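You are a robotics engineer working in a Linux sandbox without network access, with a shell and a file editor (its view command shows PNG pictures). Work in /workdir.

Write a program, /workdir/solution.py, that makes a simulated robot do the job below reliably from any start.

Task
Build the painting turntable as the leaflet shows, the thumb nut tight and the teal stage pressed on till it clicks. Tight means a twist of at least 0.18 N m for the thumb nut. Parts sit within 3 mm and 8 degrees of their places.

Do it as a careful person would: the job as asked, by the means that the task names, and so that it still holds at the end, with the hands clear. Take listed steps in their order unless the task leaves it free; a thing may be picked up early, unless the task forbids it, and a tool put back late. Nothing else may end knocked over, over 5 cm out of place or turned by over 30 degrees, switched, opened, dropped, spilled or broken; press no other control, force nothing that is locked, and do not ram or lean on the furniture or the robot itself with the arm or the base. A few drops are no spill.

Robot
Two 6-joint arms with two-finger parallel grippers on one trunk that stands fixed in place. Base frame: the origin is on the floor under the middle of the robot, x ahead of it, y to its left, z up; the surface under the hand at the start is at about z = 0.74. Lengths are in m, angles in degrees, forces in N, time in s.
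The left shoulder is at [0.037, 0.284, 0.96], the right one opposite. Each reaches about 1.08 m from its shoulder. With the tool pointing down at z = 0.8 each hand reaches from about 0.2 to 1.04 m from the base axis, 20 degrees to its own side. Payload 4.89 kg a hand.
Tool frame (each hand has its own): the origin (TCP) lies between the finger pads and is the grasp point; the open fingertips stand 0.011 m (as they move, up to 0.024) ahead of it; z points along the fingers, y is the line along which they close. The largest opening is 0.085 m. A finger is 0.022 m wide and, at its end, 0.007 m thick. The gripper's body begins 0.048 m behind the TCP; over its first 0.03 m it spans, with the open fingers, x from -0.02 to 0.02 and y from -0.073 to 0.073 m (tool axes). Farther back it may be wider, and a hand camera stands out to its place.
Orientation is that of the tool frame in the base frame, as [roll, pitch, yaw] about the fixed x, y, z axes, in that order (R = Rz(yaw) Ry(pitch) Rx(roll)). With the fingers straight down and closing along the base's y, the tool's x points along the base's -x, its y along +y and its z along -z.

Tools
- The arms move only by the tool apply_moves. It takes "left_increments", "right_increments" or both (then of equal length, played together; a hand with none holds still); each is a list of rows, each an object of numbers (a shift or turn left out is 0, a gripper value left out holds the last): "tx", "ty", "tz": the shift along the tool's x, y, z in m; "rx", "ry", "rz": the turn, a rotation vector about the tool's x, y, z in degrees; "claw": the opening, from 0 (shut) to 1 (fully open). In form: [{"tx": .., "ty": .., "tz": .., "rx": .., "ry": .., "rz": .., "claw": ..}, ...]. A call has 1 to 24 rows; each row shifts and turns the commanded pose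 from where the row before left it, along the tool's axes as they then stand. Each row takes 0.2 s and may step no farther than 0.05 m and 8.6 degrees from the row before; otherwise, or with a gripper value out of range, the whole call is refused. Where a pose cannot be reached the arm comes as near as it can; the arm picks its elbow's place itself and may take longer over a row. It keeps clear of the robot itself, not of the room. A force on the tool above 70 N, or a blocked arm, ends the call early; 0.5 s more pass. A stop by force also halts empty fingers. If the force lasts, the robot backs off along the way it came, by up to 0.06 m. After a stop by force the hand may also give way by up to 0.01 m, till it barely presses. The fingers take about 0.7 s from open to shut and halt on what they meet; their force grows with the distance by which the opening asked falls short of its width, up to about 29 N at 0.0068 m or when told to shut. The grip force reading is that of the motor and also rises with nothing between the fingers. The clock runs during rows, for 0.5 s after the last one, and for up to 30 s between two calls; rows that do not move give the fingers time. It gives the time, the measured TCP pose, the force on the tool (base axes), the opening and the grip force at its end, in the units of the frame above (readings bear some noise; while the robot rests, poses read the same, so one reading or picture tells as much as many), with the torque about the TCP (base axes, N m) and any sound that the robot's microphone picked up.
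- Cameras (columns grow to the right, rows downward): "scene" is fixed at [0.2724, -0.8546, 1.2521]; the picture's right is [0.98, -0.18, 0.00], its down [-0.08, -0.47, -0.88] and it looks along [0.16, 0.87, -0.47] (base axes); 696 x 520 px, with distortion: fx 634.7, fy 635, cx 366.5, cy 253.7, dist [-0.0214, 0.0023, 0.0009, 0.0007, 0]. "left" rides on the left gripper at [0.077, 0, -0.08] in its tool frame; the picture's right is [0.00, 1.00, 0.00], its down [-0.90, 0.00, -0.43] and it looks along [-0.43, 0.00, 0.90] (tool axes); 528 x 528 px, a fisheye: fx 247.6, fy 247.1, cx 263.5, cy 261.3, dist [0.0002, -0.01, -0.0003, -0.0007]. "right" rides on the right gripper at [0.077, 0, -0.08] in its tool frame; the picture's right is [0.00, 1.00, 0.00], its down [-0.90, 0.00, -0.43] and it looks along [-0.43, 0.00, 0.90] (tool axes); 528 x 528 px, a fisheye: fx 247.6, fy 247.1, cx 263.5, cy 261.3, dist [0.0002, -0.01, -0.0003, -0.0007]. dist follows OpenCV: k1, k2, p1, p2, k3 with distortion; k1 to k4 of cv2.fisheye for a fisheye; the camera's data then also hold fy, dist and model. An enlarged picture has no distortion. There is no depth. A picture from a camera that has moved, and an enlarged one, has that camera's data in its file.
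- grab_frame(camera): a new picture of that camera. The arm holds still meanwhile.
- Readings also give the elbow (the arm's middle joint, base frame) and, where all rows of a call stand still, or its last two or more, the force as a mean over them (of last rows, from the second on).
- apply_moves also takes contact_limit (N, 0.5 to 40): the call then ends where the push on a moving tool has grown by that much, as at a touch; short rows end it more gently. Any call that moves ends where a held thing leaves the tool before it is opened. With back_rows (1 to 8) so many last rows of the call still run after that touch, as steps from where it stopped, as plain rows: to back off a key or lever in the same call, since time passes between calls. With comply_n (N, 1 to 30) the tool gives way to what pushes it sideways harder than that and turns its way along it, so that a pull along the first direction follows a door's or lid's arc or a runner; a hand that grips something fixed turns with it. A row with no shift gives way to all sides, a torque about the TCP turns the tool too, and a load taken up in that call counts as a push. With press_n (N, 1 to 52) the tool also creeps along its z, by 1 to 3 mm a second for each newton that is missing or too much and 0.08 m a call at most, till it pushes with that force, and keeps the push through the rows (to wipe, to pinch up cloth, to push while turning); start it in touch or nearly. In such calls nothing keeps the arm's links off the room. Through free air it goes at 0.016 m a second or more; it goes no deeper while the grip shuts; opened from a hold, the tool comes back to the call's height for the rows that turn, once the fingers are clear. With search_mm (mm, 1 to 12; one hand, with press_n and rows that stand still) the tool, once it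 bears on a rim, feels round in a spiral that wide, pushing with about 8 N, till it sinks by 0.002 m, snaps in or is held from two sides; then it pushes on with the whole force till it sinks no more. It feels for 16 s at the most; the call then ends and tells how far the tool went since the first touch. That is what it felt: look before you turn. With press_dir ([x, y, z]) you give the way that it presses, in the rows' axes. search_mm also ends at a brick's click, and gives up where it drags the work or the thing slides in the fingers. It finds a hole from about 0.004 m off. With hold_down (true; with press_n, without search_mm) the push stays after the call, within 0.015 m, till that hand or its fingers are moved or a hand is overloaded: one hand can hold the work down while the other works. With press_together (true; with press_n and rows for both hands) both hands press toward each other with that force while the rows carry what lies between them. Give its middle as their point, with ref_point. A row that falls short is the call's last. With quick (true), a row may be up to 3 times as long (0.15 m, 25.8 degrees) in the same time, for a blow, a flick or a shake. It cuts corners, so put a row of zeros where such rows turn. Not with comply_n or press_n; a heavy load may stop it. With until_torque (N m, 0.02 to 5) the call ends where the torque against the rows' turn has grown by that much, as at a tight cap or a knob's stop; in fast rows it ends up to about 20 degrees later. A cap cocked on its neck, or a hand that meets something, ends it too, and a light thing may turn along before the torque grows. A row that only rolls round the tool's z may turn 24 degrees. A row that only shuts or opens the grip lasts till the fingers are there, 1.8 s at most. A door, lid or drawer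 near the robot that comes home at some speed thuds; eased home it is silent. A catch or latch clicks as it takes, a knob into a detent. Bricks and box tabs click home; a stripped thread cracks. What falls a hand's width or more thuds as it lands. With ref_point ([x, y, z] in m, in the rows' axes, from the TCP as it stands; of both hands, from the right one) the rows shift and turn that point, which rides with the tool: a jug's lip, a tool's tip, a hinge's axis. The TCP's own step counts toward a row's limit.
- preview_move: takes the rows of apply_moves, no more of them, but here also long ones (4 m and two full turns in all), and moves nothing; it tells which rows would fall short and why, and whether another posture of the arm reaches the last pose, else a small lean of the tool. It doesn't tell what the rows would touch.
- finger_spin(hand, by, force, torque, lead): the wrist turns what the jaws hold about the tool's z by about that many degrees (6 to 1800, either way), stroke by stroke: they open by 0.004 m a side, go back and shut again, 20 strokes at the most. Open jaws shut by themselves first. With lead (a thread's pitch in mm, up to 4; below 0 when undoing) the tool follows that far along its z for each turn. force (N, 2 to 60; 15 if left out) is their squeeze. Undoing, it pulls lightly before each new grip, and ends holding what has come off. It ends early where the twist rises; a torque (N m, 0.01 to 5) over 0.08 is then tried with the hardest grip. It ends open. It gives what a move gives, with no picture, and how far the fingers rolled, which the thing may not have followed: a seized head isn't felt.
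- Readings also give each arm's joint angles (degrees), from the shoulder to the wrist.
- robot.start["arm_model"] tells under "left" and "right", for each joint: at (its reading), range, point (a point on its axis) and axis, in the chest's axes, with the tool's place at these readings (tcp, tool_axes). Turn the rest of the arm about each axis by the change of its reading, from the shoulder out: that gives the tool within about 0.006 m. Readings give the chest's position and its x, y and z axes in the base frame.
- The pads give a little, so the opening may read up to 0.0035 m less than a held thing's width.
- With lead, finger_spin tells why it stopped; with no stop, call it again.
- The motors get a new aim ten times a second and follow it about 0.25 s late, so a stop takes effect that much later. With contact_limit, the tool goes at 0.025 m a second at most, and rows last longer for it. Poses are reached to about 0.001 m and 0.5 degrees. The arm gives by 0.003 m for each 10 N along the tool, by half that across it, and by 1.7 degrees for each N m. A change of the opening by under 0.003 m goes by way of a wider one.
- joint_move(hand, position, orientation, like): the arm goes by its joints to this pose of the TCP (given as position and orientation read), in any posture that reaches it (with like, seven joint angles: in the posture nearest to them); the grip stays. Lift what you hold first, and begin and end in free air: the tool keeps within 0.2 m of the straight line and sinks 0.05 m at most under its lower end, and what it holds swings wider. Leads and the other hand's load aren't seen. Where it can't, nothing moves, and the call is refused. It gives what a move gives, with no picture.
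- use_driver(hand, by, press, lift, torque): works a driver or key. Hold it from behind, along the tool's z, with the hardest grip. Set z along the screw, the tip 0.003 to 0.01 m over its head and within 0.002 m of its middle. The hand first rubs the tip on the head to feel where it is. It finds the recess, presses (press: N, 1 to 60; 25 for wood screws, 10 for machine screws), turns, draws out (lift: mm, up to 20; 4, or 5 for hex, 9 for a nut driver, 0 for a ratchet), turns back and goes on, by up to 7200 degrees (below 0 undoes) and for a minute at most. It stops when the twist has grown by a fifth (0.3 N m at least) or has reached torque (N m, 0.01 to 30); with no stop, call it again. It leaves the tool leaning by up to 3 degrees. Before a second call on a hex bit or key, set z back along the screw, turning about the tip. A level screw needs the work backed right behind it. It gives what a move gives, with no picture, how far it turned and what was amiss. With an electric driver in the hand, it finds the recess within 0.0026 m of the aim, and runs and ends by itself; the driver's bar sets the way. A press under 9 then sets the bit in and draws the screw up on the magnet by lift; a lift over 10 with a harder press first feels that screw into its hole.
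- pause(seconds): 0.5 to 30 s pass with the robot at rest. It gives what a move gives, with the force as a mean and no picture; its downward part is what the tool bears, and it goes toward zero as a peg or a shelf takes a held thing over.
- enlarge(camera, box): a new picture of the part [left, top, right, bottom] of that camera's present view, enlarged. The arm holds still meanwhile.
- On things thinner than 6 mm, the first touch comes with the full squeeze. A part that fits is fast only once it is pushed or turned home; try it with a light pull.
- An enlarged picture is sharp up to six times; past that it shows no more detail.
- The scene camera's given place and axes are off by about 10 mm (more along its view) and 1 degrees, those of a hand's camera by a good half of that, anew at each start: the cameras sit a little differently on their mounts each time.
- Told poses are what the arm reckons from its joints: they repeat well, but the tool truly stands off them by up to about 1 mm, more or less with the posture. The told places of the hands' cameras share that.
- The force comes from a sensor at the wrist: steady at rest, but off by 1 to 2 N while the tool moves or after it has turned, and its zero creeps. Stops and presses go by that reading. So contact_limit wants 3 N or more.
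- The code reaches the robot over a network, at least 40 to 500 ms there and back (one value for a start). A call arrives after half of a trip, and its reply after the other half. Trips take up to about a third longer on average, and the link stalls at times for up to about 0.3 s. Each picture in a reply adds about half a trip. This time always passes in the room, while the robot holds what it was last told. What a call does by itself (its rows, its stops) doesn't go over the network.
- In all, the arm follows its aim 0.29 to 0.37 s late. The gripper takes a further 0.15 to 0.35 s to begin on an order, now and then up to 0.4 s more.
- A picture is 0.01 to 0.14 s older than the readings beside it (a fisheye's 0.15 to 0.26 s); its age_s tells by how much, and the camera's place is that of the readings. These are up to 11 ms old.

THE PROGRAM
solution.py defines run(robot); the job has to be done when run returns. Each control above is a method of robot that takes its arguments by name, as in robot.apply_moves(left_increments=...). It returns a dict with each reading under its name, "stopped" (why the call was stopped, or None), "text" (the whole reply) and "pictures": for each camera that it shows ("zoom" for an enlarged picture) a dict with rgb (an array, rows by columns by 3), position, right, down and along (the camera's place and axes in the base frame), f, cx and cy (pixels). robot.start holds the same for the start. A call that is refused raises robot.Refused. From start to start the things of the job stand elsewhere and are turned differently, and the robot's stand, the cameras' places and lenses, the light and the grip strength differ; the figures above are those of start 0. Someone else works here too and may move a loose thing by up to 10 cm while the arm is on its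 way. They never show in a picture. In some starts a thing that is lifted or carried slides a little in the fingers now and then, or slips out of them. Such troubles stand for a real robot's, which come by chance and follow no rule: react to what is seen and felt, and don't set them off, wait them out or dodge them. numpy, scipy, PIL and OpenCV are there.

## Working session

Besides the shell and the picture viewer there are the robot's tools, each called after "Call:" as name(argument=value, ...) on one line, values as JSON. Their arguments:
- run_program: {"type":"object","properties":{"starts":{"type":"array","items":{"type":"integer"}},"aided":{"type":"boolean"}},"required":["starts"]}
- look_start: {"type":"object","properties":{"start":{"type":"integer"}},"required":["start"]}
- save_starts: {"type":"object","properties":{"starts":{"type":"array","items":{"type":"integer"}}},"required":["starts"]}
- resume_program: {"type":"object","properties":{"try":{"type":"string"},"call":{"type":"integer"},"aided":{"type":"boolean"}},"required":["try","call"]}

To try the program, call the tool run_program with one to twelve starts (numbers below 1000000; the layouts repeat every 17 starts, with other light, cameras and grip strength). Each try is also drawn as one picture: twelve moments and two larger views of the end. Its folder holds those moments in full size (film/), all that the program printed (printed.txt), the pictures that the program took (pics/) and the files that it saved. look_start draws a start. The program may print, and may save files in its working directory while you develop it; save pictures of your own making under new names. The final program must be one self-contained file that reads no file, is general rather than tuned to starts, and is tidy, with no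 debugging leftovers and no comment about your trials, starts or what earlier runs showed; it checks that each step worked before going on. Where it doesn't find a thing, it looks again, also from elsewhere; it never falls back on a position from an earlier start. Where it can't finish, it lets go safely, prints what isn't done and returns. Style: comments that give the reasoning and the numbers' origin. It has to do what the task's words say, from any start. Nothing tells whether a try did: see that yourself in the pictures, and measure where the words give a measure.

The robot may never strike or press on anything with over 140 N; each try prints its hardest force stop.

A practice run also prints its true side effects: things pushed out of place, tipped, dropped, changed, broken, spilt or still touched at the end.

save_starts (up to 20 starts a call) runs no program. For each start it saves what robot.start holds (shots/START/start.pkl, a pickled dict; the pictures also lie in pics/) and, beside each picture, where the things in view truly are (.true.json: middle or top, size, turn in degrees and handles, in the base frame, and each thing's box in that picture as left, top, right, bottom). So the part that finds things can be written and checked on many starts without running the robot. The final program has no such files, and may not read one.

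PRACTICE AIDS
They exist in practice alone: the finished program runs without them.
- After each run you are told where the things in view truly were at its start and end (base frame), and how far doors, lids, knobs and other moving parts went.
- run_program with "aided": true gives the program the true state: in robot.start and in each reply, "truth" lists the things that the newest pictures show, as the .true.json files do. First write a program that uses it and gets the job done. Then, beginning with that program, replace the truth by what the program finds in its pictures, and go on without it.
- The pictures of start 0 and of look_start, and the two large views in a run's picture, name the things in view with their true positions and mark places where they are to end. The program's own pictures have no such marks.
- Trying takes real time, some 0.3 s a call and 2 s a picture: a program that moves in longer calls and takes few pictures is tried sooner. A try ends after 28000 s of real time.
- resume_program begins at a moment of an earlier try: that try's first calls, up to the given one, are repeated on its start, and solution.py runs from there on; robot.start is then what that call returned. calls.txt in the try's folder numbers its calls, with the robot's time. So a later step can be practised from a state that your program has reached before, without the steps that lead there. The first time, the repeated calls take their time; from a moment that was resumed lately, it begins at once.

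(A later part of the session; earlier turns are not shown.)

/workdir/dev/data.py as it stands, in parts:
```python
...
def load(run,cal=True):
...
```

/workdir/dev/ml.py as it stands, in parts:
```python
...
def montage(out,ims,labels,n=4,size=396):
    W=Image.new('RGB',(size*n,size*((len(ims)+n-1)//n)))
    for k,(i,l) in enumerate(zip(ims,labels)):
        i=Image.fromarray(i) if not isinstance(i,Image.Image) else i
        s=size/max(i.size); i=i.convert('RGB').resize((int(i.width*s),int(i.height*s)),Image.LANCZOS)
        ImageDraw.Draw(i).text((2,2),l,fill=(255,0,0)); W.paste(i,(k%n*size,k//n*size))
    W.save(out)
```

```bash
cd /workdir; cat dev/collect.py; cat dev/t_det.py; cat dev/t_close.py
```

```text
import numpy as np, pickle, time, cv2
from PIL import Image
from scipy.spatial.transform import Rotation as Rot
def down(yaw=0.0,tilt=0.0):
    return (Rot.from_euler('z',yaw,degrees=True)*Rot.from_matrix(np.diag([-1.,1,-1]))*Rot.from_euler('y',tilt,degrees=True)).as_matrix()
class B:
    def __init__(s,robot):
        s.r=robot; s.last=dict(robot.start); s.log=[]
    def upd(s,r):
        s.last.update(r); return r
    def pose(s,h):
        return np.array(s.last[h+'_position']),Rot.from_euler('xyz',s.last[h+'_orientation'],degrees=True).as_matrix()
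    def rows(s,h,p=None,R=None,step=0.04,ang=8):
        p0,R0=s.pose(h)
        p=p0 if p is None else np.array(p,float); R=R0 if R is None else R
        rv=Rot.from_matrix(R0.T@R).as_rotvec(degrees=True)
        n=int(max(1,np.ceil(np.linalg.norm(p-p0)/step),np.ceil(np.linalg.norm(rv)/ang)))
        out=[];Rc=R0
        for i in range(n):
            t=Rc.T@(p-p0)/n
            out.append(dict(zip(('tx','ty','tz','rx','ry','rz'),map(float,(*t,*(rv/n))))))
            Rc=Rc@Rot.from_rotvec(rv/n,degrees=True).as_matrix()
        return out
    def play(s,h,rows,**k):
        for i in range(0,len(rows),24):
            r=s.upd(s.r.apply_moves(**{h+'_increments':rows[i:i+24]},**k))
            if r['stopped']: print('STOP',r['stopped'][:70]); break
        return r
    def go(s,h,p=None,R=None,claw=None,step=0.04,**k):
        rows=s.rows(h,p,R,step)
        if claw is not None: rows[0]['claw']=claw
        r=s.play(h,rows,**k)
        s.show(h,'go %s'%(None if p is None else np.round(p,4)))
        return r
    def show(s,h,t=''):
        L=s.last
        print(t,'t',L['time'],L[h+'_position'],L[h+'_orientation'],'F',L[h+'_contact_force'],'T',L[h+'_torque'],'op',L[h+'_opening'],L[h+'_gripper_force'])
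    def claw(s,h,w):
        r=s.play(h,[{'claw':float(w/0.085)}]); s.show(h,'claw %.4f'%w); return r
    def cam(s,h):
        if h=='scene': 
            c=s.r.start['pictures'][h]; return c['position'],np.array([c['right'],c['down'],c['along']])
        p,R=s.pose(h)
        return p+R@[.077,0,-.08],np.array([[0,1,0],[-.903,0,-.43],[-.43,0,.903]])@R.T
    def zoom(s,h,P,rad,tag=''):
        o,A=s.cam(h);c=s.r.start['pictures'][h]
        v=A@(np.array(P)-o);d=np.linalg.norm(v)
        if h=='scene': uv=v[:2]/v[2]*c['f']+[c['cx'],c['cy']]
        else:
            th=np.arccos(v[2]/d);uv=v[:2]/np.linalg.norm(v[:2])*th*c['f']+[c['cx'],c['cy']]
        w=np.arctan(rad/d)*c['f']
        return s.box(h,[uv[0]-w,uv[1]-w,uv[0]+w,uv[1]+w],tag)
    def box(s,h,b,tag=''):
        H,W=s.r.start['pictures'][h]['rgb'].shape[:2]
        b=[int(round(x)) for x in np.clip(b,0,[W,H,W,H])]
        r=s.r.enlarge(camera=h,box=b)
        s.log.append(dict(tag=tag,cam=h,box=b,pic=r['pictures']['zoom'],truth=r.get('truth'),state={k:v for k,v in s.last.items() if k not in('pictures','truth','text')}))
        return r
    def save(s):
        pickle.dump(s.log,open('log.pkl','wb'))
    def T(s,name,r=None):
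        return [np.array(t['centre']) for t in (r or s.r.start)['truth'] if name in t['name']]
    def fine(s,h,p,R,n=3,tol=0.0003):
        for i in range(n):
            s.go(h,p,R,step=0.02)
            if np.linalg.norm(s.pose(h)[0]-p)<tol: break
    def extra(s,r):
        print('   >>',[l for l in r['text'].split('\n') if not l.startswith(('left','right','chest','time','stops so'))])
    def tru(s,r,name):
        print('   TRUE',[(t['centre'],t['tilt'],t['yaw'],t['foot_top_z']) for t in r['truth'] if name in t['name']])
def tip(w): return 0.0245-0.05715+np.sqrt(0.05715**2-(w/2-0.005)**2)
def resume(robot):
    b=B(robot)
    d=pickle.load(open('/workdir/shots/14/start.pkl','rb')) if 0 else None
    rs={c:robot.grab_frame(camera=c) for c in('left','right','scene')}
    robot.start['pictures']={c:rs[c]['pictures'][c] for c in rs}
    robot.start['truth']=rs['scene'].get('truth')
    b.upd(robot.pause(seconds=.5))
    return b
def frame(b,h,tag):
    r=b.r.grab_frame(camera=h)
    b.log.append(dict(tag=tag,cam=h,box=None,pic=r['pictures'][h],truth=r.get('truth'),state={k:v for k,v in b.last.items() if k not in('pictures','truth','text','arm_model')}))
    return r
def both(b,pl,pr,yl=0,yr=0):
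    A=b.rows('left',pl,down(yl),.049,8.5);C=b.rows('right',pr,down(yr),.049,8.5);n=max(len(A),len(C))+1
    b.upd(b.r.apply_moves(left_increments=A+[{'tx':0}]*(n-len(A)),right_increments=C+[{'tx':0}]*(n-len(C))))
    e=max(np.linalg.norm(b.pose('left')[0]-pl),np.linalg.norm(b.pose('right')[0]-pr))
    if e>.004 or b.last['stopped']: print('both short',e,b.last['stopped'])
def go(b,h,p,yaw=0,claw=None):
    rows=b.rows(h,p,down(yaw),.049,8.5)+[{'tx':0}]
    if claw: rows[0]['claw']=claw/.085
    b.play(h,rows)
    e=np.linalg.norm(b.pose(h)[0]-p)
    if e>.004: print('short',h,np.round(p,3),e)
def run(robot):
    t0=time.time()
    b=B(robot);seen={}
    def note(r):
        for t in r['truth']:
            if 'centre' in t:
                n=t['name'].split()[-1]
                seen[n if n!='ball' else (n,round(t['centre'][0],2),round(t['centre'][1],2))]=np.array(t['centre'])
    both(b,[*b.pose('left')[0][:2],1.08],[*b.pose('right')[0][:2],1.08])
    for l,r in (((.70,.22),(.70,-.22)),((.46,.33),(.50,-.12)),((.52,.05),(.46,-.42))):
        both(b,[*l,1.08],[*r,1.08])
        for h in('left','right'): note(frame(b,h,'survey'))
    park={'left':[.42,.55,1.05],'right':[.42,-.55,1.05]}
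    for h,o in(('left','right'),('right','left')):
        go(b,o,[*b.pose(o)[0][:2],1.06]);go(b,o,park[o])
        for dx,dy,z,yaw in((0,0,1.05,0),(0,0,.97,0),(-.05,0,.87,-90),(0,.06,.87,0),(-.05,0,.87,90),(0,0,.86,0)):
            c=seen['base']
            go(b,h,[c[0]+dx,c[1]+dy,z],yaw)
            note(b.zoom(h,[*c[:2],.754],.09,'cal'))
        names=['cage']+sorted([k for k in seen if k[0]=='ball'],key=lambda k:k[2]) if h=='left' else ['platter','collar','nut','stage']
        for k in names:
            n=k if isinstance(k,str) else 'ball';c=seen[k]
            p=b.pose(h)[0];x=min(p[0],c[0],seen['base'][0]+.05)
            w={'cage':.044,'ball':.034,'platter':.046,'collar':.038,'nut':.042,'stage':.07}[n]
            if p[0]>seen['base'][0]+.05: go(b,h,[x,p[1],.87])
            if c[0]>seen['base'][0]+.05: go(b,h,[x,c[1],.87],claw=w)
            go(b,h,[*c[:2],.87],claw=w)
            if n!='ball' or len(b.log)%3==0: note(frame(b,h,n+'_frame'))
            note(b.zoom(h,c,.085 if n in('cage','platter') else .055,n+'_look'))
            c=seen[k]
            go(b,h,[*c[:2],.80 if n!='stage' else .825])
            note(b.zoom(h,c,{'cage':.075,'platter':.085,'stage':.05}.get(n,.028),n+'_hover'))
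            go(b,h,[*c[:2],.87])
    b.save();print('real',time.time()-t0,'sim',b.last['time'])
from data import *
import time
for run in RUNS:
    L,M=load(run,False);V=[e['v'] for e in L[:6]]
    l0=Leaflet(V);C=candidates(V,BASE,WORK_AREA,TABLE,l0);T=[t for e in L[:6] for t in truth(e,'base')][0]
    o=f"{run[-2:]} base {gap(C[0][1],T)*1e3:.0f}mm {[round(c[0],2) for c in C[:2]]}"
    L,M=load(run);V=[e['v'] for e in L[:6]];t0=time.time()
    lf=Leaflet(V);T=[t for e in L for t in truth(e,'leaflet')][0]
    d=(lf.foot-T[:3])@turn('z',T[5]+90)
    o+=f" uncal {((l0.foot-T[:3])@turn('z',T[5]+90))[:2]*1e3} leaf {d[:2]*1e3} {np.degrees(np.arctan2(lf.axes[1,0],lf.axes[0,0]))-T[5]-90:.1f} t{time.time()-t0:.1f}\n  ";t0=time.time()
    pickle.dump((lf.foot,lf.axes),open(run+'/leaf.pkl','wb'))
    for n,part in list(NAMES.items())[1:]:
        C=candidates(V,part,WORK_AREA,leaflet=lf,least=.15);T=[t for e in L[:6] for t in truth(e,n)]
        D=[min(gap(c[1],t) for t in T) for c in C]
        o+=f" {n} {[round(c[0],2) for c,d in zip(C,D) if d<.008]} e{max([d for d in D if d<.008]+[0])*1e3:.0f} x{[(round(c[0],2),*c[1][:2].round(2).tolist()) for c,d in zip(C,D) if d>=.008][:1+(n=='ball')]}"
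    print(o.replace(', ',','),f't{time.time()-t0:.1f}')
from data import *
import collections
R=collections.defaultdict(list);F=collections.defaultdict(list);ims=[];lab=[];rng=np.random.default_rng(0)
for run in RUNS:
    L,M=load(run);lf=Leaflet.__new__(Leaflet);lf.foot,lf.axes=pickle.load(open(run+'/leaf.pkl','rb'))
    for e in L:
        v=e['v'];k=e['tag'].split('_')[-1]
        if k=='hover':
            n=e['tag'][:-6];part=NAMES[n];t=min(truth(e,n),key=lambda t:gap(v.position,t))
            if gap(t,v.position)>.01: continue
            g=t.copy();g[:2]+=rng.uniform(-.002,.002,2);g[2]=.742
            p,q=fit(v,part,g,.005,.003);R[n,k].append([1,0,q,gap(p,t)*1e3,(p-t)[2]*1e3])
            if q<.7 or abs(p-t)[2]>.0012: ims.append(draw(v,part,p));lab.append(f'{run[-2:]} {n} {k} weak {q:.2f} {(p-t)[:3]*1e3}')
            g[1]+=.016;p,q=fit(v,part,g,.005,.003)
            if gap(p,t)>.003: F[n,k].append([1,q,(p[2]-.742)*1e3])
        if k!='look': continue
        for n,part in NAMES.items():
            own=e['tag'].startswith(n)
            if not own and not n in('ball','collar'): continue
            T=truth(e,n)
            C=candidates([v],part,around(v.position,part.radius+.06),leaflet=lf,least=.25)
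            for sc,g in C[:6]:
                d=min([gap(g,t) for t in T]+[1])
                p,q=fit(v,part,g)
                if d<.008:
                    t=min(T,key=lambda t:gap(g,t))
                    if own and (n!='ball' or gap(g,v.position)<.01):
                        R[n,k].append([sc,d*1e3,q,gap(p,t)*1e3,(p-t)[2]*1e3])
                        if q<.6 or gap(p,t)>.003: ims.append(draw(v,part,p));lab.append(f'{run[-2:]} {n} {k} weak {sc:.2f} {q:.2f} {gap(p,t)*1e3:.1f}')
                else:
                    F[n,k].append([sc,q,(p[2]-.742)*1e3])
                    if sc>.3 and q>.55: ims.append(draw(v,part,p));lab.append(f'{run[-2:]} {n} {k} FALSE {sc:.2f} {q:.2f} {p[2]:.3f}')
for k in sorted(R):
    A=np.array(R[k]);print(k,len(A),'min',A.min(0),'med',np.median(A,0),'max',A.max(0))
for k in sorted(F):
    A=np.array(F[k]);print('F',k,len(A),A[np.argsort(-np.minimum(A[:,0],.6)*A[:,1])[:3]].round(2).tolist())
print(len(ims));o=sorted(range(len(ims)),key=lambda i:lab[i][3:])[:20];montage('/workdir/m1.png',[ims[i] for i in o],[lab[i] for i in o],5,380)
```

View /workdir/start0/pics/000_scene.png

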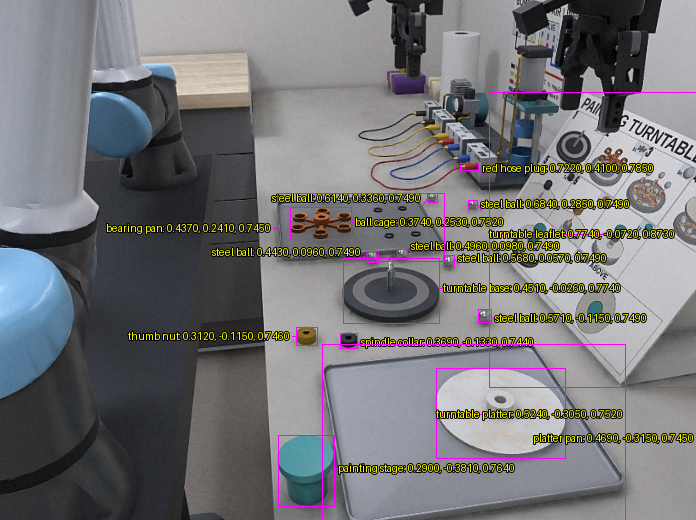

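```bash
cd /workdir; ls runs; cat dev/a2.py | head -120; python3 - <<'E'
import json,glob
for s in range(17):
    T={}
    for f in glob.glob(f'shots/{s}/**/*.true.json',recursive=True):
        d=json.load(open(f))
        d=d if isinstance(d,list) else d.get('things',d)
        for t in d:
            if 'centre' in t: T[(t['name'],tuple(round(x,2) for x in t['centre'][:2]))]=t
    print(s,' '.join(f"{k[0].split()[-1][:5]}({k[1][0]:.2f},{k[1][1]:.2f})" for k in sorted(T)))
print(list(T.values())[0])
E
```

```text
002_start14
003_start14
004_start1
005_start14
006_start14
007_start14
008_start14
009_start14
010_start14
011_start18
011_start24
011_start26
011_start28
012_start25
013_start19
013_start20
013_start21
013_start22
013_start25
013_start27
013_start30
013_start32
013_start33
import pickle,numpy as np,sys,cv2
from scipy.spatial.transform import Rotation as Rot
from scipy.optimize import least_squares
from scipy import ndimage as ni
np.set_printoptions(precision=3,suppress=True,linewidth=200)
L=pickle.load(open('runs/003_start14/log.pkl','rb'))
a=np.radians(25.5)
A0=np.array([[0,1,0],[-np.cos(a),0,-np.sin(a)],[-np.sin(a),0,np.cos(a)]]);O0=np.array([.077,0,-.08])
def tool(e,mode):
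    h=e['cam'];st=e['state'];c=e['pic']
    if mode=='tcp':
        return np.array(st[h+'_position']),Rot.from_euler('xyz',st[h+'_orientation'],degrees=True).as_matrix()
    R=Rot.from_matrix(np.array([c['right'],c['down'],c['along']]).T@A0).as_matrix()
    return c['position']-R@O0,R
def cam(e,m,mode):
    p,R=tool(e,mode)
    return p+R@(O0+m[:3]/1000),A0@Rot.from_rotvec(m[3:6],degrees=True).as_matrix().T@R.T
def proj(e,oA,P):
    v=(P-oA[0])@oA[1].T;c=e['pic'];return v[...,:2]/v[...,2:]*c['f']+[c['cx'],c['cy']]
def back(e,oA,uv,z,k=1):
    c=e['pic'];d=np.concatenate([(uv-[c['cx'],c['cy']])/c['f']/k,np.ones((len(uv),1))],1)@oA[1]
    return oA[0]+d*((z-oA[0][2])/d[:,2:])
def edges(e,oA,c,r,z,sign,w):
    g=ni.gaussian_filter(e['pic']['rgb'].astype(float).mean(2),0.7)
    t=np.linspace(0,2*np.pi,180,endpoint=False);rr=r+np.linspace(-w,w,81)
    P=np.stack([c[0]+np.outer(np.cos(t),rr),c[1]+np.outer(np.sin(t),rr),np.full((180,81),z)],-1)
    uv=proj(e,oA,P);pr=ni.map_coordinates(g,[uv[...,1],uv[...,0]],order=1,cval=np.nan)
    d=ni.gaussian_filter1d(pr,2,axis=1,order=1)*sign
    ok=np.isfinite(pr).all(1);out=[]
    for i in np.where(ok)[0]:
        k=d[i].argmax()
        if 2<k<78 and d[i,k]>1:
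            s=.5*(d[i,k-1]-d[i,k+1])/(d[i,k-1]-2*d[i,k]+d[i,k+1])
            out.append(uv[i,k]+s*(uv[i,k+1]-uv[i,k]))
    return np.array(out)
if __name__=='__main__':
  V=[e for e in L if e['tag']=='cal']
  for mode in('tcp','cam'):
   for freef in (0,1):
    x=np.array([0,0,0,0,0,0,514,-6,754,41,59,75.,0,0])
    for w in(.008,.003,.002):
        E=[[edges(e,cam(e,x,mode),x[6:8]/1e3,x[9+j]/1e3,(x[8]+(x[12] if j==2 else 0))/1e3,s,w) for j,s in enumerate((1,-1,1))] for e in V]
        def res(x,split=False):
            o=[[np.linalg.norm(back(e,cam(e,x,mode),uv,(x[8]+(x[12] if j==2 else 0))/1e3,1+x[13]/100*freef)[:,:2]*1e3-x[6:8],axis=1)-x[9+j] for j,uv in enumerate(Es)] for e,Es in zip(V,E)]
            return o if split else np.concatenate(sum(o,[]))
        x=least_squares(res,x,loss='cauchy',f_scale=w*100).x
    print(mode,x,np.median(abs(res(x))))
    print(np.array([[np.median(abs(r)) for r in o] for o in res(x,True)]).T)
0 cage(0.37,0.25) pan(0.44,0.24) stage(0.29,-0.38) pan(0.47,-0.32) plug(0.72,0.41) colla(0.37,-0.13) ball(0.44,0.10) ball(0.50,0.10) ball(0.57,-0.12) ball(0.57,0.06) ball(0.61,0.34) ball(0.68,0.28) nut(0.31,-0.12) base(0.45,-0.03) leafl(0.77,-0.07) platt(0.52,-0.30)
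1 cage(0.45,0.27) pan(0.52,0.24) stage(0.41,-0.31) pan(0.52,-0.32) plug(0.77,0.41) colla(0.34,-0.14) ball(0.34,-0.02) ball(0.34,0.07) ball(0.35,-0.07) ball(0.44,0.08) ball(0.59,0.31) ball(0.59,0.33) nut(0.56,-0.51) base(0.54,-0.04) leafl(0.81,-0.05) platt(0.57,-0.30)
2 cage(0.35,0.27) plug(0.67,0.47) stage(0.30,-0.49) pan(0.42,-0.32) plug(0.67,0.41) colla(0.33,-0.15) ball(0.24,0.04) ball(0.28,0.03) ball(0.41,0.08) ball(0.46,0.37) ball(0.54,0.08) ball(0.63,0.33) nut(0.27,-0.04) base(0.46,-0.07) leafl(0.70,-0.11) platt(0.47,-0.30)
3 cage(0.54,0.31) pan(0.55,0.28) stage(0.40,-0.16) pan(0.58,-0.28) plug(0.82,0.46) colla(0.63,-0.18) ball(0.46,0.17) ball(0.60,0.42) ball(0.67,0.20) ball(0.70,-0.00) ball(0.72,0.27) ball(0.76,0.40) nut(0.42,0.10) base(0.59,0.00) leafl(0.85,-0.03) platt(0.62,-0.32)
4 cage(0.54,0.22) hose(0.73,0.51) stage(0.40,-0.44) pan(0.57,-0.33) hose(0.69,0.50) plug(0.82,0.41) colla(0.72,-0.01) ball(0.58,0.33) ball(0.67,0.35) ball(0.68,0.20) ball(0.68,0.27) ball(0.72,0.18) ball(0.74,0.28) nut(0.39,-0.31) base(0.50,-0.04) platt(0.62,-0.35)
5 cage(0.43,0.16) pan(0.45,0.14) stage(0.29,-0.45) pan(0.47,-0.41) plug(0.72,0.31) colla(0.38,-0.21) ball(0.30,-0.15) ball(0.36,-0.12) ball(0.38,0.04) ball(0.46,-0.03) ball(0.53,0.25) ball(0.64,0.22) nut(0.30,-0.36) base(0.51,-0.15) leafl(0.78,-0.19) platt(0.53,-0.45)
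6 cage(0.49,0.17) pan(0.55,0.18) stage(0.40,-0.44) pan(0.57,-0.36) plug(0.82,0.36) colla(0.45,-0.11) ball(0.43,-0.06) ball(0.46,0.03) ball(0.56,0.20) ball(0.60,0.02) ball(0.66,0.09) ball(0.69,0.34) nut(0.39,-0.27) base(0.59,-0.11) leafl(0.84,0.00) platt(0.59,-0.40)
7 cage(0.39,0.23) pan(0.45,0.23) stage(0.35,-0.30) pan(0.47,-0.32) plug(0.72,0.41) colla(0.30,-0.11) ball(0.34,0.06) ball(0.47,0.12) ball(0.53,0.39) ball(0.55,0.31) ball(0.56,0.10) ball(0.61,0.06) nut(0.29,-0.19) base(0.49,-0.05) leafl(0.74,0.01) platt(0.52,-0.30)
8 cage(0.35,0.29) pan(0.41,0.23) stage(0.35,-0.48) pan(0.42,-0.32) plug(0.67,0.41) colla(0.28,-0.17) ball(0.24,0.17) ball(0.42,0.15) ball(0.47,0.01) ball(0.48,0.34) ball(0.51,0.02) ball(0.62,0.30) nut(0.24,-0.43) base(0.33,-0.03) leafl(0.72,0.03) platt(0.44,-0.28)
9 cage(0.42,0.17) plug(0.72,0.41) stage(0.37,-0.47) pan(0.47,-0.37) plug(0.72,0.36) colla(0.33,-0.10) ball(0.32,0.09) ball(0.41,0.30) ball(0.51,0.28) ball(0.59,0.02) ball(0.65,0.16) ball(0.65,0.25) nut(0.30,-0.44) base(0.52,-0.12) leafl(0.75,-0.05) platt(0.54,-0.41)
10 cage(0.38,0.25) hose(0.63,0.56) plug(0.72,0.52) plug(0.72,0.59) stage(0.29,-0.13) plug(0.72,0.46) colla(0.60,-0.11) ball(0.36,0.10) ball(0.38,0.02) ball(0.51,0.13) ball(0.55,0.23) ball(0.60,-0.04) ball(0.61,0.08) nut(0.48,-0.36) base(0.48,0.01) platt(0.52,-0.26)
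11 cage(0.63,0.23) pan(0.70,0.18) hose(0.88,0.46) stage(0.57,-0.17) pan(0.72,-0.36) hose(0.84,0.45) colla(0.54,-0.24) ball(0.65,0.05) ball(0.67,0.12) ball(0.73,0.21) ball(0.76,0.09) ball(0.76,0.28) ball(0.93,0.24) nut(0.58,-0.07) base(0.74,-0.11) platt(0.76,-0.32)
12 cage(0.48,0.19) pan(0.55,0.18) plug(0.82,0.41) stage(0.51,-0.32) pan(0.57,-0.37) plug(0.82,0.36) colla(0.68,-0.20) ball(0.44,0.10) ball(0.47,0.01) ball(0.56,-0.21) ball(0.64,0.09) ball(0.64,0.15) ball(0.74,0.20) nut(0.39,-0.43) base(0.60,-0.09) platt(0.63,-0.36)
13 cage(0.33,0.05) plug(0.67,0.32) plug(0.67,0.40) stage(0.29,-0.53) plug(0.67,0.26) colla(0.31,-0.11) ball(0.24,-0.14) ball(0.42,0.19) ball(0.43,0.05) ball(0.47,-0.07) ball(0.47,0.00) ball(0.50,0.18) nut(0.43,-0.37) base(0.44,-0.21) leafl(0.72,-0.22) platt(0.47,-0.49)
14 cage(0.44,0.23) pan(0.50,0.23) stage(0.34,-0.37) pan(0.52,-0.32) plug(0.77,0.41) colla(0.40,-0.51) ball(0.35,0.01) ball(0.40,-0.08) ball(0.41,0.07) ball(0.48,0.33) ball(0.64,0.05) ball(0.66,0.21) nut(0.42,-0.27) base(0.57,-0.06) leafl(0.82,-0.02) platt(0.57,-0.30)
15 cage(0.32,0.35) pan(0.39,0.31) stage(0.30,-0.25) pan(0.42,-0.27) plug(0.67,0.46) colla(0.40,-0.42) ball(0.26,0.13) ball(0.42,0.24) ball(0.42,0.37) ball(0.46,0.20) ball(0.54,-0.01) ball(0.55,0.14) nut(0.26,-0.08) base(0.40,0.03) leafl(0.72,-0.07) platt(0.48,-0.29)
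16 cage(0.33,0.20) pan(0.40,0.23) stage(0.38,-0.49) pan(0.42,-0.32) plug(0.67,0.41) colla(0.26,-0.29) ball(0.35,0.35) ball(0.47,0.39) ball(0.48,0.17) ball(0.56,-0.13) ball(0.56,0.18) ball(0.63,0.18) nut(0.43,-0.41) base(0.33,-0.03) leafl(0.70,-0.08) platt(0.47,-0.30)
{'name': 'turntable base', 'centre': [0.333, -0.034, 0.774], 'size': [0.15, 0.15, 0.069], 'yaw': -40.0, 'tilt': 0, 'foot_top_z': [0.74, 0.809], 'box': [110, 10, 236, 119]}
```

```bash
cd /workdir; python3 - <<'E'
import pickle
d=pickle.load(open('shots/3/start.pkl','rb'))
for k,v in d.items():
    if k not in('pictures','text','truth'): print(k,':',str(v)[:1500])
print({k:(v if k!='rgb' else v.shape) for k,v in d['pictures']['left'].items()})
L=pickle.load(open('runs/008_start14/log.pkl','rb'))
print([e['tag'] for e in L]); e=L[-1]
print({k:str(v)[:80] for k,v in e['state'].items()})
print({k:(v if k!='rgb' else v.shape) for k,v in e['pic'].items()}, e['box'])
E
cut -c1-200 runs/009_start14/printed.txt | head -40
```

```text
stopped : None
time : 0.0
left_position : [0.6583, 0.2882, 1.0894]
left_orientation : [180.0, 0.0, 180.0]
left_contact_force : [0.0, 0.0, 0.0]
left_torque : [0.0, 0.0, 0.0]
left_opening : 0.0852
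left_gripper_force : 0.1
left_joint angles : [-0.2, 14.7, 0.0, 81.1, 95.8, 90.0, -0.2]
left_elbow : [0.168, 0.4129, 1.3709]
right_position : [0.6435, -0.2972, 1.0437]
right_orientation : [-179.9, 0.1, 179.9]
right_contact_force : [0.0, 0.0, 0.0]
right_torque : [0.0, 0.0, 0.0]
right_opening : 0.0852
right_gripper_force : 0.1
right_joint angles : [-1.1, 13.4, 0.0, 89.5, 103.0, 90.1, -0.9]
right_elbow : [0.1593, -0.4152, 1.373]
chest position : [0.0001, -0.0002, 0.9598]
chest axes : [[1.0, 0.0004, 0.0], [-0.0004, 1.0, 0.0], [0.0, 0.0, 1.0]]
arm_model : {'left': {'at': [-0.2, 14.7, 0.0, 81.12, 95.83, 90.0, -0.2], 'range': [[-170.0, 170.0], [-95.0, 112.0], [0.0, 0.0], [2.0, 164.0], [-66.0, 273.0], [-170.0, 170.0], [-175.0, 175.0]], 'point': [[0.06, 0.42, 0.0], [0.0605, 0.282, 0.0], [0.0605, 0.282, 0.0], [0.1679, 0.4134, 0.4111], [0.5578, 0.4148, 0.3714], [0.5583, 0.2878, 0.3714], [0.6583, 0.2881, 0.2714]], 'axis': [[0.0, 0.0, -1.0], [-0.0035, 1.0, 0.0], [0.0, 0.0, 0.0], [-0.0035, 1.0, 0.0], [0.0035, -1.0, 0.0], [1.0, 0.0035, 0.0003], [-0.0003, 0.0, 1.0]], 'slides': [False, False, False, False, False, False, False], 'tcp': [0.6583, 0.2881, 0.1294], 'tool_axes': [[-1.0, 0.0, -0.0003], [0.0, 1.0, 0.0], [0.0003, 0.0, -1.0]]}, 'right': {'at': [-1.07, 13.42, 0.0, 89.53, 103.02, 90.12, -0.91], 'range': [[-170.0, 170.0], [-95.0, 112.0], [0.0, 0.0], [2.0, 164.0], [-66.0, 273.0], [-170.0, 170.0], [-175.0, 175.0]], 'point': [[0.06, -0.42, 0.0], [0.0626, -0.282, 0.0], [0.0626, -0.282, 0.0], [0.1587, -0.4148, 0.4134], [0.5407, -0.422, 0.3256], [0.5431, -0.295, 0.3256], [0.6432, -0.2971, 0.2257]], 'axis': [[0.0, 0.0, 1.0], [0.0187, 0.9998, 0.0], [0.0, 0.0, 0.0], [0.0187, 0.9998, 0.0], [-0.0187, -0.9998, 0.0], [-0.9998, 0.0187, -0.0012], [0.0012, -0.0021, -1.0]], 'slides': [False, False, False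, False, False, False, False], 'tcp': [0.6434, -0.2974, 0.0837], 'tool_axes': [[-1.0, 0.0028, -0.0012], [0.0028, 1.0, -0.0021], [0.0012, -0.0021, -1.0]]}}
{'position': array([0.5818, 0.289 , 1.1691]), 'right': array([-7.e-04,  1.e+00,  2.e-04]), 'down': array([9.024e-01, 5.000e-04, 4.311e-01]), 'along': array([ 4.311e-01,  5.000e-04, -9.024e-01]), 'f': 247.6, 'cx': 263.5, 'cy': 261.3, 'fy': 247.1, 'dist': array([ 0.0002, -0.01  , -0.0003, -0.0007]), 'model': 'fisheye', 'age_s': 0.252, 'rgb': (528, 528, 3)}
['turntable platter', 'turntable platter', 'turntable platter_grip', 'turntable platter_held', 'turntable platter_peek', 'turntable platter_wide', 'turntable platter_over', 'turntable platter_on', 'turntable platter_done', 'collar', 'collar_grip', 'collar_wide', 'collar_over', 'collar_on', 'collar_done', 'nut', 'nut_grip', 'nut_wide', 'nut_over', 'nut_on', 'spun', 'spun', 'spun']
{'stopped': 'the jaws are shut, and hold nothing', 'time': '347.4', 'left_position': '[0.4493, 0.3493, 0.9504]', 'left_orientation': '[179.9, 0.1, 180.0]', 'left_contact_force': '[-0.3, -0.9, -0.7]', 'left_torque': '[0.15, -0.06, 0.0]', 'left_opening': '0.0853', 'left_gripper_force': '0.0', 'left_joint angles': '[-9.5, -9.9, 0.0, 128.3, 118.5, 90.0, -9.5]', 'left_elbow': '[-0.011, 0.401, 1.3787]', 'right_position': '[0.5717, -0.0629, 0.8326]', 'right_orientation': '[-179.8, -0.1, -130.0]', 'right_contact_force': '[-0.4, 0.3, 0.9]', 'right_torque': '[0.0, -0.05, 0.05]', 'right_opening': '0.0', 'right_gripper_force': '25.8', 'right_joint angles': '[22.6, 29.8, 0.0, 100.6, 130.4, 90.2, -27.4]', 'right_elbow': '[0.2521, -0.332, 1.3292]', "left joints allow a turn about the tool's z of": '[160.0, -180.0]', 'chest position': '[-0.0001, -0.0, 0.96]', 'chest axes': '[[1.0, 0.0, 0.0], [0.0, 1.0, 0.0],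 [0.0, 0.0, 1.0]]', 'stops so far': '1, the hardest at 70 N', 'arm_model': "{'left': {'at': [11.48, 3.48, 0.0, 101.65, 105.18, 90.02, 11.48], 'range': [[-17", 'left_mean force': '[-0.2, -1.17, -0.81]', 'right_mean force': '[0.01, 0.21, 0.95]', "right joints allow a turn about the tool's z of": '[150.0, -190.0]', 'stopped in row 11 (right hand)': 'the force on the tool changed by as much as was asked; the commanded pose now li', 'the right tool went since the first touch': '[0.0002, -0.0029, 0.0]', 'stopped in row 5 (right hand)': 'the force on the tool changed by as much as was asked; the commanded pose now li', 'stopped in row 4 (right hand)': 'the force on the tool changed by as much as was asked; the commanded pose now li', 'fingers rolled': '0.0', 'strokes': '0'}
{'position': array([ 0.026 , -0.9492,  1.0804]), 'right': array([ 0.8543, -0.5197,  0.    ]), 'down': array([-0.1325, -0.2178, -0.9669]), 'along': array([ 0.5026,  0.8261, -0.255 ]), 'f': 4682.2, 'cx': 327.9, 'cy': 210.4, 'age_s': 0.06, 'rgb': (517, 696, 3)} [330, 222, 409, 300]
claw 0.0420 t 261.5 [0.5678, -0.0676, 0.8031] [179.8, 0.5, 180.0] F [0.0, -0.5, 0.0] T [0.08, -0.01, 0.0] op 0.0424 0.1
go [ 0.5678 -0.0676  0.87  ] t 262.6 [0.5674, -0.0677, 0.8663] [180.0, -0.1, -180.0] F [0.3, 0.1, -0.4] T [-0.02, 0.06, -0.05] op 0.0424 0.1
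go [ 0.395 -0.508  0.87 ] t 265.7 [0.3933, -0.5075, 0.8679] [179.7, 0.0, -180.0] F [0.1, 0.2, -0.5] T [-0.04, 0.02, -0.02] op 0.038 0.1
go [ 0.395  -0.508   0.7861] t 267.0 [0.3956, -0.5082, 0.7862] [180.0, 0.0, 180.0] F [0.1, 0.2, 0.2] T [-0.03, 0.0, -0.02] op 0.038 0.1
go [ 0.395  -0.508   0.7861] t 267.9 [0.3955, -0.5081, 0.7866] [-179.9, 0.1, 180.0] F [0.4, -0.4, -0.1] T [0.05, 0.02, -0.01] op 0.038 0.1
go [ 0.395  -0.508   0.7861] t 268.8 [0.3955, -0.5081, 0.7866] [-179.9, 0.1, 180.0] F [0.5, -0.3, 0.0] T [0.04, 0.03, -0.02] op 0.038 0.1
go [ 0.395  -0.508   0.7861] t 269.7 [0.3948, -0.5075, 0.7855] [-179.9, 0.1, 180.0] F [0.6, -0.2, -0.5] T [0.03, 0.07, 0.0] op 0.038 0.0
go [ 0.395  -0.508   0.7661] t 271.2 [0.3944, -0.5085, 0.766] [-179.9, 0.1, 180.0] F [-0.1, -0.2, 0.4] T [0.0, -0.01, 0.02] op 0.038 0.0
claw 0.0000 t 272.7 [0.3944, -0.5085, 0.7661] [-179.9, 0.1, 180.0] F [0.0, 0.1, 0.4] T [-0.04, 0.01, 0.0] op 0.0237 34.7
   >> []
go [ 0.395  -0.508   0.8511] t 274.4 [0.3947, -0.5074, 0.8507] [-179.9, 0.1, 180.0] F [0.1, -0.3, 0.0] T [0.05, 0.04, -0.02] op 0.0237 34.8
go [ 0.5683 -0.0677  0.8511] t 278.4 [0.5692, -0.0694, 0.8504] [-179.9, 0.1, 180.0] F [0.2, -0.5, 0.1] T [0.06, 0.04, -0.02] op 0.0237 34.5
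go [ 0.5683 -0.0677  0.8411] t 280.4 [0.5693, -0.0674, 0.8409] [-179.9, 0.1, 180.0] F [-0.1, -0.3, 0.2] T [0.05, -0.02, 0.0] op 0.0237 35.2
go [ 0.5683 -0.0677  0.8411] t 281.2 [0.5682, -0.067, 0.842] [-179.9, 0.1, 180.0] F [0.1, 0.0, -0.1] T [0.0, 0.0, -0.02] op 0.0237 34.6
go [ 0.5683 -0.0677  0.8411] t 282.1 [0.5676, -0.068, 0.8411] [-179.9, 0.1, 180.0] F [0.3, -0.4, -0.2] T [0.04, 0.02, 0.01] op 0.0237 34.8
go [ 0.5683 -0.0677  0.8411] t 283.1 [0.5684, -0.0683, 0.8409] [-179.9, 0.1, 180.0] F [-0.4, 0.2, 0.0] T [-0.04, -0.09, -0.01] op 0.0237 34.9
   TRUE [([0.57, -0.068, 0.819], 0, 174.0, [0.815, 0.824])]
   TRUE [([0.568, -0.068, 0.774], 0, -3.0, [0.74, 0.809])]
STOP stopped in row 6 (right hand): the force on the tool changed by as muc
down t 285.0 [0.5686, -0.0681, 0.8338] [-179.9, 0.1, 180.0] F [-0.2, 0.1, 0.0] T [-0.01, 0.02, -0.01] op 0.0237 34.5
   TRUE [([0.57, -0.068, 0.812], 0, 174.0, [0.808, 0.817])]
   TRUE [([0.568, -0.068, 0.774], 0, -3.0, [0.74, 0.809])]
claw 0.0340 t 286.5 [0.5686, -0.0681, 0.8338] [-179.9, 0.1, 180.0] F [0.3, 0.1, -0.1] T [-0.01, 0.06, 0.0] op 0.0335 0.0
go [ 0.5683 -0.0677  0.87  ] t 287.4 [0.568, -0.0679, 0.8699] [-179.9, 0.1, 180.0] F [-0.2, -0.3, -0.3] T [0.07, 0.01, 0.01] op 0.0335 0.0
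   TRUE [([0.569, -0.068, 0.795], 3, 175.0, [0.79, 0.8])]
   TRUE [([0.568, -0.068, 0.774], 0, -3.0, [0.74, 0.809])]
go [ 0.418 -0.274  0.87 ] t 289.6 [0.418, -0.2731, 0.87] [179.9, 0.2, 180.0] F [-0.4, -0.2, -0.3] T [0.01, -0.01, -0.01] op 0.0416 0.0
go [ 0.418  -0.274   0.7908] t 290.7 [0.4172, -0.2735, 0.7914] [-179.8, -0.4, -180.0] F [-0.6, 0.0, 0.1] T [0.02, -0.04, 0.0] op 0.0416 0.1
go [ 0.418  -0.274   0.7908] t 291.6 [0.4183, -0.2745, 0.7902] [-179.9, -0.3, -180.0] F [0.0, 0.2, 0.0] T [-0.01, 0.04, 0.0] op 0.0416 0.1
go [ 0.418  -0.274   0.7908] t 292.5 [0.4182, -0.2744, 0.7914] [-179.8, -0.2, -180.0] F [0.0, -0.1, 0.1] T [0.01, 0.04, -0.03] op 0.0416 0.1
go [ 0.418  -0.274   0.7708] t 294.1 [0.4179, -0.2737, 0.7705] [-179.8, -0.3, -180.0] F [0.0, 0.4, 0.3] T [-0.07, 0.01, 0.04] op 0.0416 0.0
claw 0.0000 t 296.2 [0.418, -0.2737, 0.7704] [-179.8, -0.3, -180.0] F [-0.1, 0.3, 0.1] T [-0.02, 0.0, 0.04] op 0.0281 35.1
   >> []
go [ 0.418  -0.274   0.8518] t 297.9 [0.4186, -0.2741, 0.8527] [-179.9, -0.3, -180.0] F [0.2, 0.4, -1.1] T [-0.04, 0.01, 0.0] op 0.0281 34.8
go [ 0.5683 -0.0677  0.8518] t 300.2 [0.5682, -0.0669, 0.8509] [-179.8, -0.3, -180.0] F [0.1, 0.0, -0.4] T [0.0, -0.01, 0.02] op 0.0281 34.5
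go [ 0.5683 -0.0677  0.8418] t 301.2 [0.569, -0.0684, 0.8417] [-179.8, -0.3, -180.0] F [-0.1, 0.1, -0.6] T [-0.02, -0.01, 0.04] op 0.0281 35.3
go [ 0.5683 -0.0677  0.8418] t 302.1 [0.5682, -0.0679, 0.8416] [-179.8, -0.3, -180.0] F [0.0, -0.2, 0.0] T [0.03, 0.02, 0.02] op 0.0281 34.7
   TRUE [([0.568, -0.068, 0.821], 0, -147.0, [0.815, 0.827])]
   TRUE [([0.568, -0.068, 0.774], 0, -3.0, [0.74, 0.809])]
STOP stopped in row 5 (right hand): the force on the tool changed by as muc
```

```bash
cd /workdir; for r in 003 005 006 007 008 009 010; do python3 -c "
import pickle
L=pickle.load(open('runs/${r}_start14/log.pkl','rb'));print('$r',[(i,e['cam'][0],e['tag'],e['state'][(e['cam'] if e['cam']!='scene' else 'left')+'_position'][2]) for i,e in enumerate(L)])"; done; cat dev/ml.py
```

```text
003 [(0, 's', 'grip0.085', 1.04), (1, 'r', 'own0.085', 0.9002), (2, 's', 'grip0.06', 1.04), (3, 'r', 'own0.06', 0.9002), (4, 's', 'grip0.04', 1.04), (5, 'r', 'own0.04', 0.9002), (6, 's', 'grip0.028', 1.04), (7, 'r', 'own0.028', 0.9002), (8, 's', 'grip0.019', 1.04), (9, 'r', 'own0.019', 0.9002), (10, 's', 'grip0', 1.04), (11, 'r', 'own0', 0.9002), (12, 's', 'side', 1.04), (13, 'l', 'cal', 0.8696), (14, 'l', 'cal', 0.8696), (15, 'l', 'cal', 0.8695), (16, 'l', 'cal', 0.8693), (17, 'l', 'cal', 1.0), (18, 'l', 'cal', 1.0), (19, 'l', 'cal', 0.8998), (20, 'l', 'cal', 0.9004), (21, 'l', 'cal', 0.8699), (22, 'l', 'cal', 0.8702), (23, 'l', 'cal', 0.8397), (24, 'l', 'spindle', 0.8397), (25, 'l', 'cage', 0.8706), (26, 's', 'cages', 0.8706), (27, 'r', 'platter', 0.8694), (28, 's', 'platters', 0.8706), (29, 'r', 'collar', 0.8698), (30, 's', 'collars', 0.8706), (31, 'r', 'nut', 0.8706), (32, 's', 'nuts', 0.8706), (33, 'r', 'stage', 0.8692), (34, 's', 'stages', 0.8706)]
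005 [(0, 'r', 'wide', 0.8998), (1, 'r', 'cal', 0.9993), (2, 'r', 'cal', 0.8706), (3, 'r', 'cal', 0.8705), (4, 'r', 'cal', 0.8694), (5, 'l', 'wide', 0.8984), (6, 'l', 'cal', 1.0011), (7, 'l', 'cal', 0.8695), (8, 'l', 'cal', 0.8698), (9, 'l', 'cal', 0.8698), (10, 'l', 'cage', 0.8686), (11, 'l', 'cage_pre', 0.7744), (12, 'l', 'cage_grip', 0.7745), (13, 'l', 'cage_over', 0.8473), (14, 'l', 'cage_over2', 0.8473), (15, 's', 'cage_on', 0.7848), (16, 'l', 'cage_done', 0.8703)]
006 [(0, 'l', 'ball', 0.8603), (1, 'l', 'ball_over', 0.8509), (2, 'l', 'ball_low', 0.7949), (3, 's', 'ball_in', 0.7868), (4, 'l', 'ball', 0.8589), (5, 'l', 'ball_over', 0.8495), (6, 'l', 'ball_low', 0.7949), (7, 's', 'ball_in', 0.7868), (8, 'l', 'ball', 0.8602), (9, 'l', 'ball_over', 0.85), (10, 'l', 'ball_low', 0.795), (11, 'l', 'ball', 0.8605), (12, 'l', 'ball_over', 0.851), (13, 'l', 'ball_low', 0.7945), (14, 'l', 'ball', 0.8597), (15, 'l', 'ball_over', 0.8497), (16, 'l', 'ball_low', 0.7948), (17, 'l', 'ball', 0.8609), (18, 'l', 'ball_over', 0.8505), (19, 'l', 'ball_low', 0.7949), (20, 'l', 'balls_done', 0.8691), (21, 's', 'balls_done_s', 0.8691)]
007 [(0, 'r', 'platter', 0.8703), (1, 'r', 'platter_grip', 0.7745), (2, 'r', 'platter_held', 0.8544), (3, 'r', 'platter_peek', 0.8561), (4, 'r', 'platter_wide', 0.8552), (5, 'r', 'platter_over', 0.8448), (6, 's', 'platter_on', 0.9505), (7, 'r', 'platter_done', 0.8695), (8, 'r', 'collar', 0.8709), (9, 'r', 'collar_grip', 0.7656), (10, 'r', 'collar_wide', 0.8514), (11, 'r', 'collar_over', 0.8407), (12, 's', 'collar_on', 0.9504), (13, 'r', 'collar_done', 0.8699), (14, 'r', 'nut', 0.8698), (15, 'r', 'nut_grip', 0.7703), (16, 'r', 'nut_wide', 0.8512), (17, 'r', 'nut_over', 0.8416), (18, 's', 'nut_on', 0.9504)]
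008 [(0, 'r', 'turntable platter', 0.7946), (1, 'r', 'turntable platter', 0.7929), (2, 'r', 'turntable platter_grip', 0.7745), (3, 'r', 'turntable platter_held', 0.8548), (4, 'r', 'turntable platter_peek', 0.8553), (5, 'r', 'turntable platter_wide', 0.8555), (6, 'r', 'turntable platter_over', 0.8439), (7, 's', 'turntable platter_on', 0.9505), (8, 'r', 'turntable platter_done', 0.8662), (9, 'r', 'collar', 0.7868), (10, 'r', 'collar_grip', 0.7665), (11, 'r', 'collar_wide', 0.8511), (12, 'r', 'collar_over', 0.8413), (13, 's', 'collar_on', 0.9505), (14, 'r', 'collar_done', 0.8664), (15, 'r', 'nut', 0.7908), (16, 'r', 'nut_grip', 0.7711), (17, 'r', 'nut_wide', 0.8513), (18, 'r', 'nut_over', 0.8415), (19, 's', 'nut_on', 0.9503), (20, 's', 'spun', 0.9504), (21, 's', 'spun', 0.9504), (22, 's', 'spun', 0.9504)]
009 [(0, 's', 'collar_s', 0.9504), (1, 'r', 'collar_wide', 0.8504), (2, 'r', 'collar_over', 0.8409), (3, 's', 'collar_on', 0.9504), (4, 'r', 'collar_done', 0.8699), (5, 's', 'nut_s', 0.9504), (6, 'r', 'nut_wide', 0.8509), (7, 'r', 'nut_over', 0.8416), (8, 's', 'nut_on', 0.9504), (9, 's', 'spun', 0.9504), (10, 's', 'spun', 0.9504), (11, 's', 'spun', 0.9504)]
010 [(0, 'r', 'collar_over', 0.8412), (1, 's', 'collar_on', 0.9504), (2, 'r', 'collar_done', 0.8797), (3, 'r', 'nut_over', 0.841), (4, 's', 'nut_on', 0.9504), (5, 's', 'spun', 0.9505), (6, 's', 'spun', 0.9504), (7, 's', 'spun', 0.9504), (8, 'r', 'nut_done', 0.8799), (9, 'r', 'stage_pre', 0.8169), (10, 'r', 'stage_wide', 0.8821), (11, 'r', 'stage_over', 0.8703), (12, 's', 'stage_on', 0.9504), (13, 's', 'pressed', 0.9507), (14, 'r', 'stage_done', 0.8687)]
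import pickle,sys
from PIL import Image,ImageDraw
def montage(out,ims,labels,n=4,size=396):
    W=Image.new('RGB',(size*n,size*((len(ims)+n-1)//n)))
    for k,(i,l) in enumerate(zip(ims,labels)):
        i=Image.fromarray(i) if not isinstance(i,Image.Image) else i
        s=size/max(i.size); i=i.convert('RGB').resize((int(i.width*s),int(i.height*s)),Image.LANCZOS)
        ImageDraw.Draw(i).text((2,2),l,fill=(255,0,0)); W.paste(i,(k%n*size,k//n*size))
    W.save(out)
```

```bash
cd /workdir; python3 - <<'E'
import pickle,sys
sys.path.insert(0,'dev')
from ml import montage
ims=[];lab=[]
for r,ii in (('005',(11,12,13,16)),('006',(1,2,18,19,20)),('008',(2,4,5,6,8,12,14,18)),('010',(8,11,14))):
    L=pickle.load(open(f'runs/{r}_start14/log.pkl','rb'))
    for i in ii: ims.append(L[i]['pic']['rgb']);lab.append(f"{r} {i} {L[i]['tag']}")
montage('m1.png',ims,lab,5,380)
E
```

```text
(no output)
```

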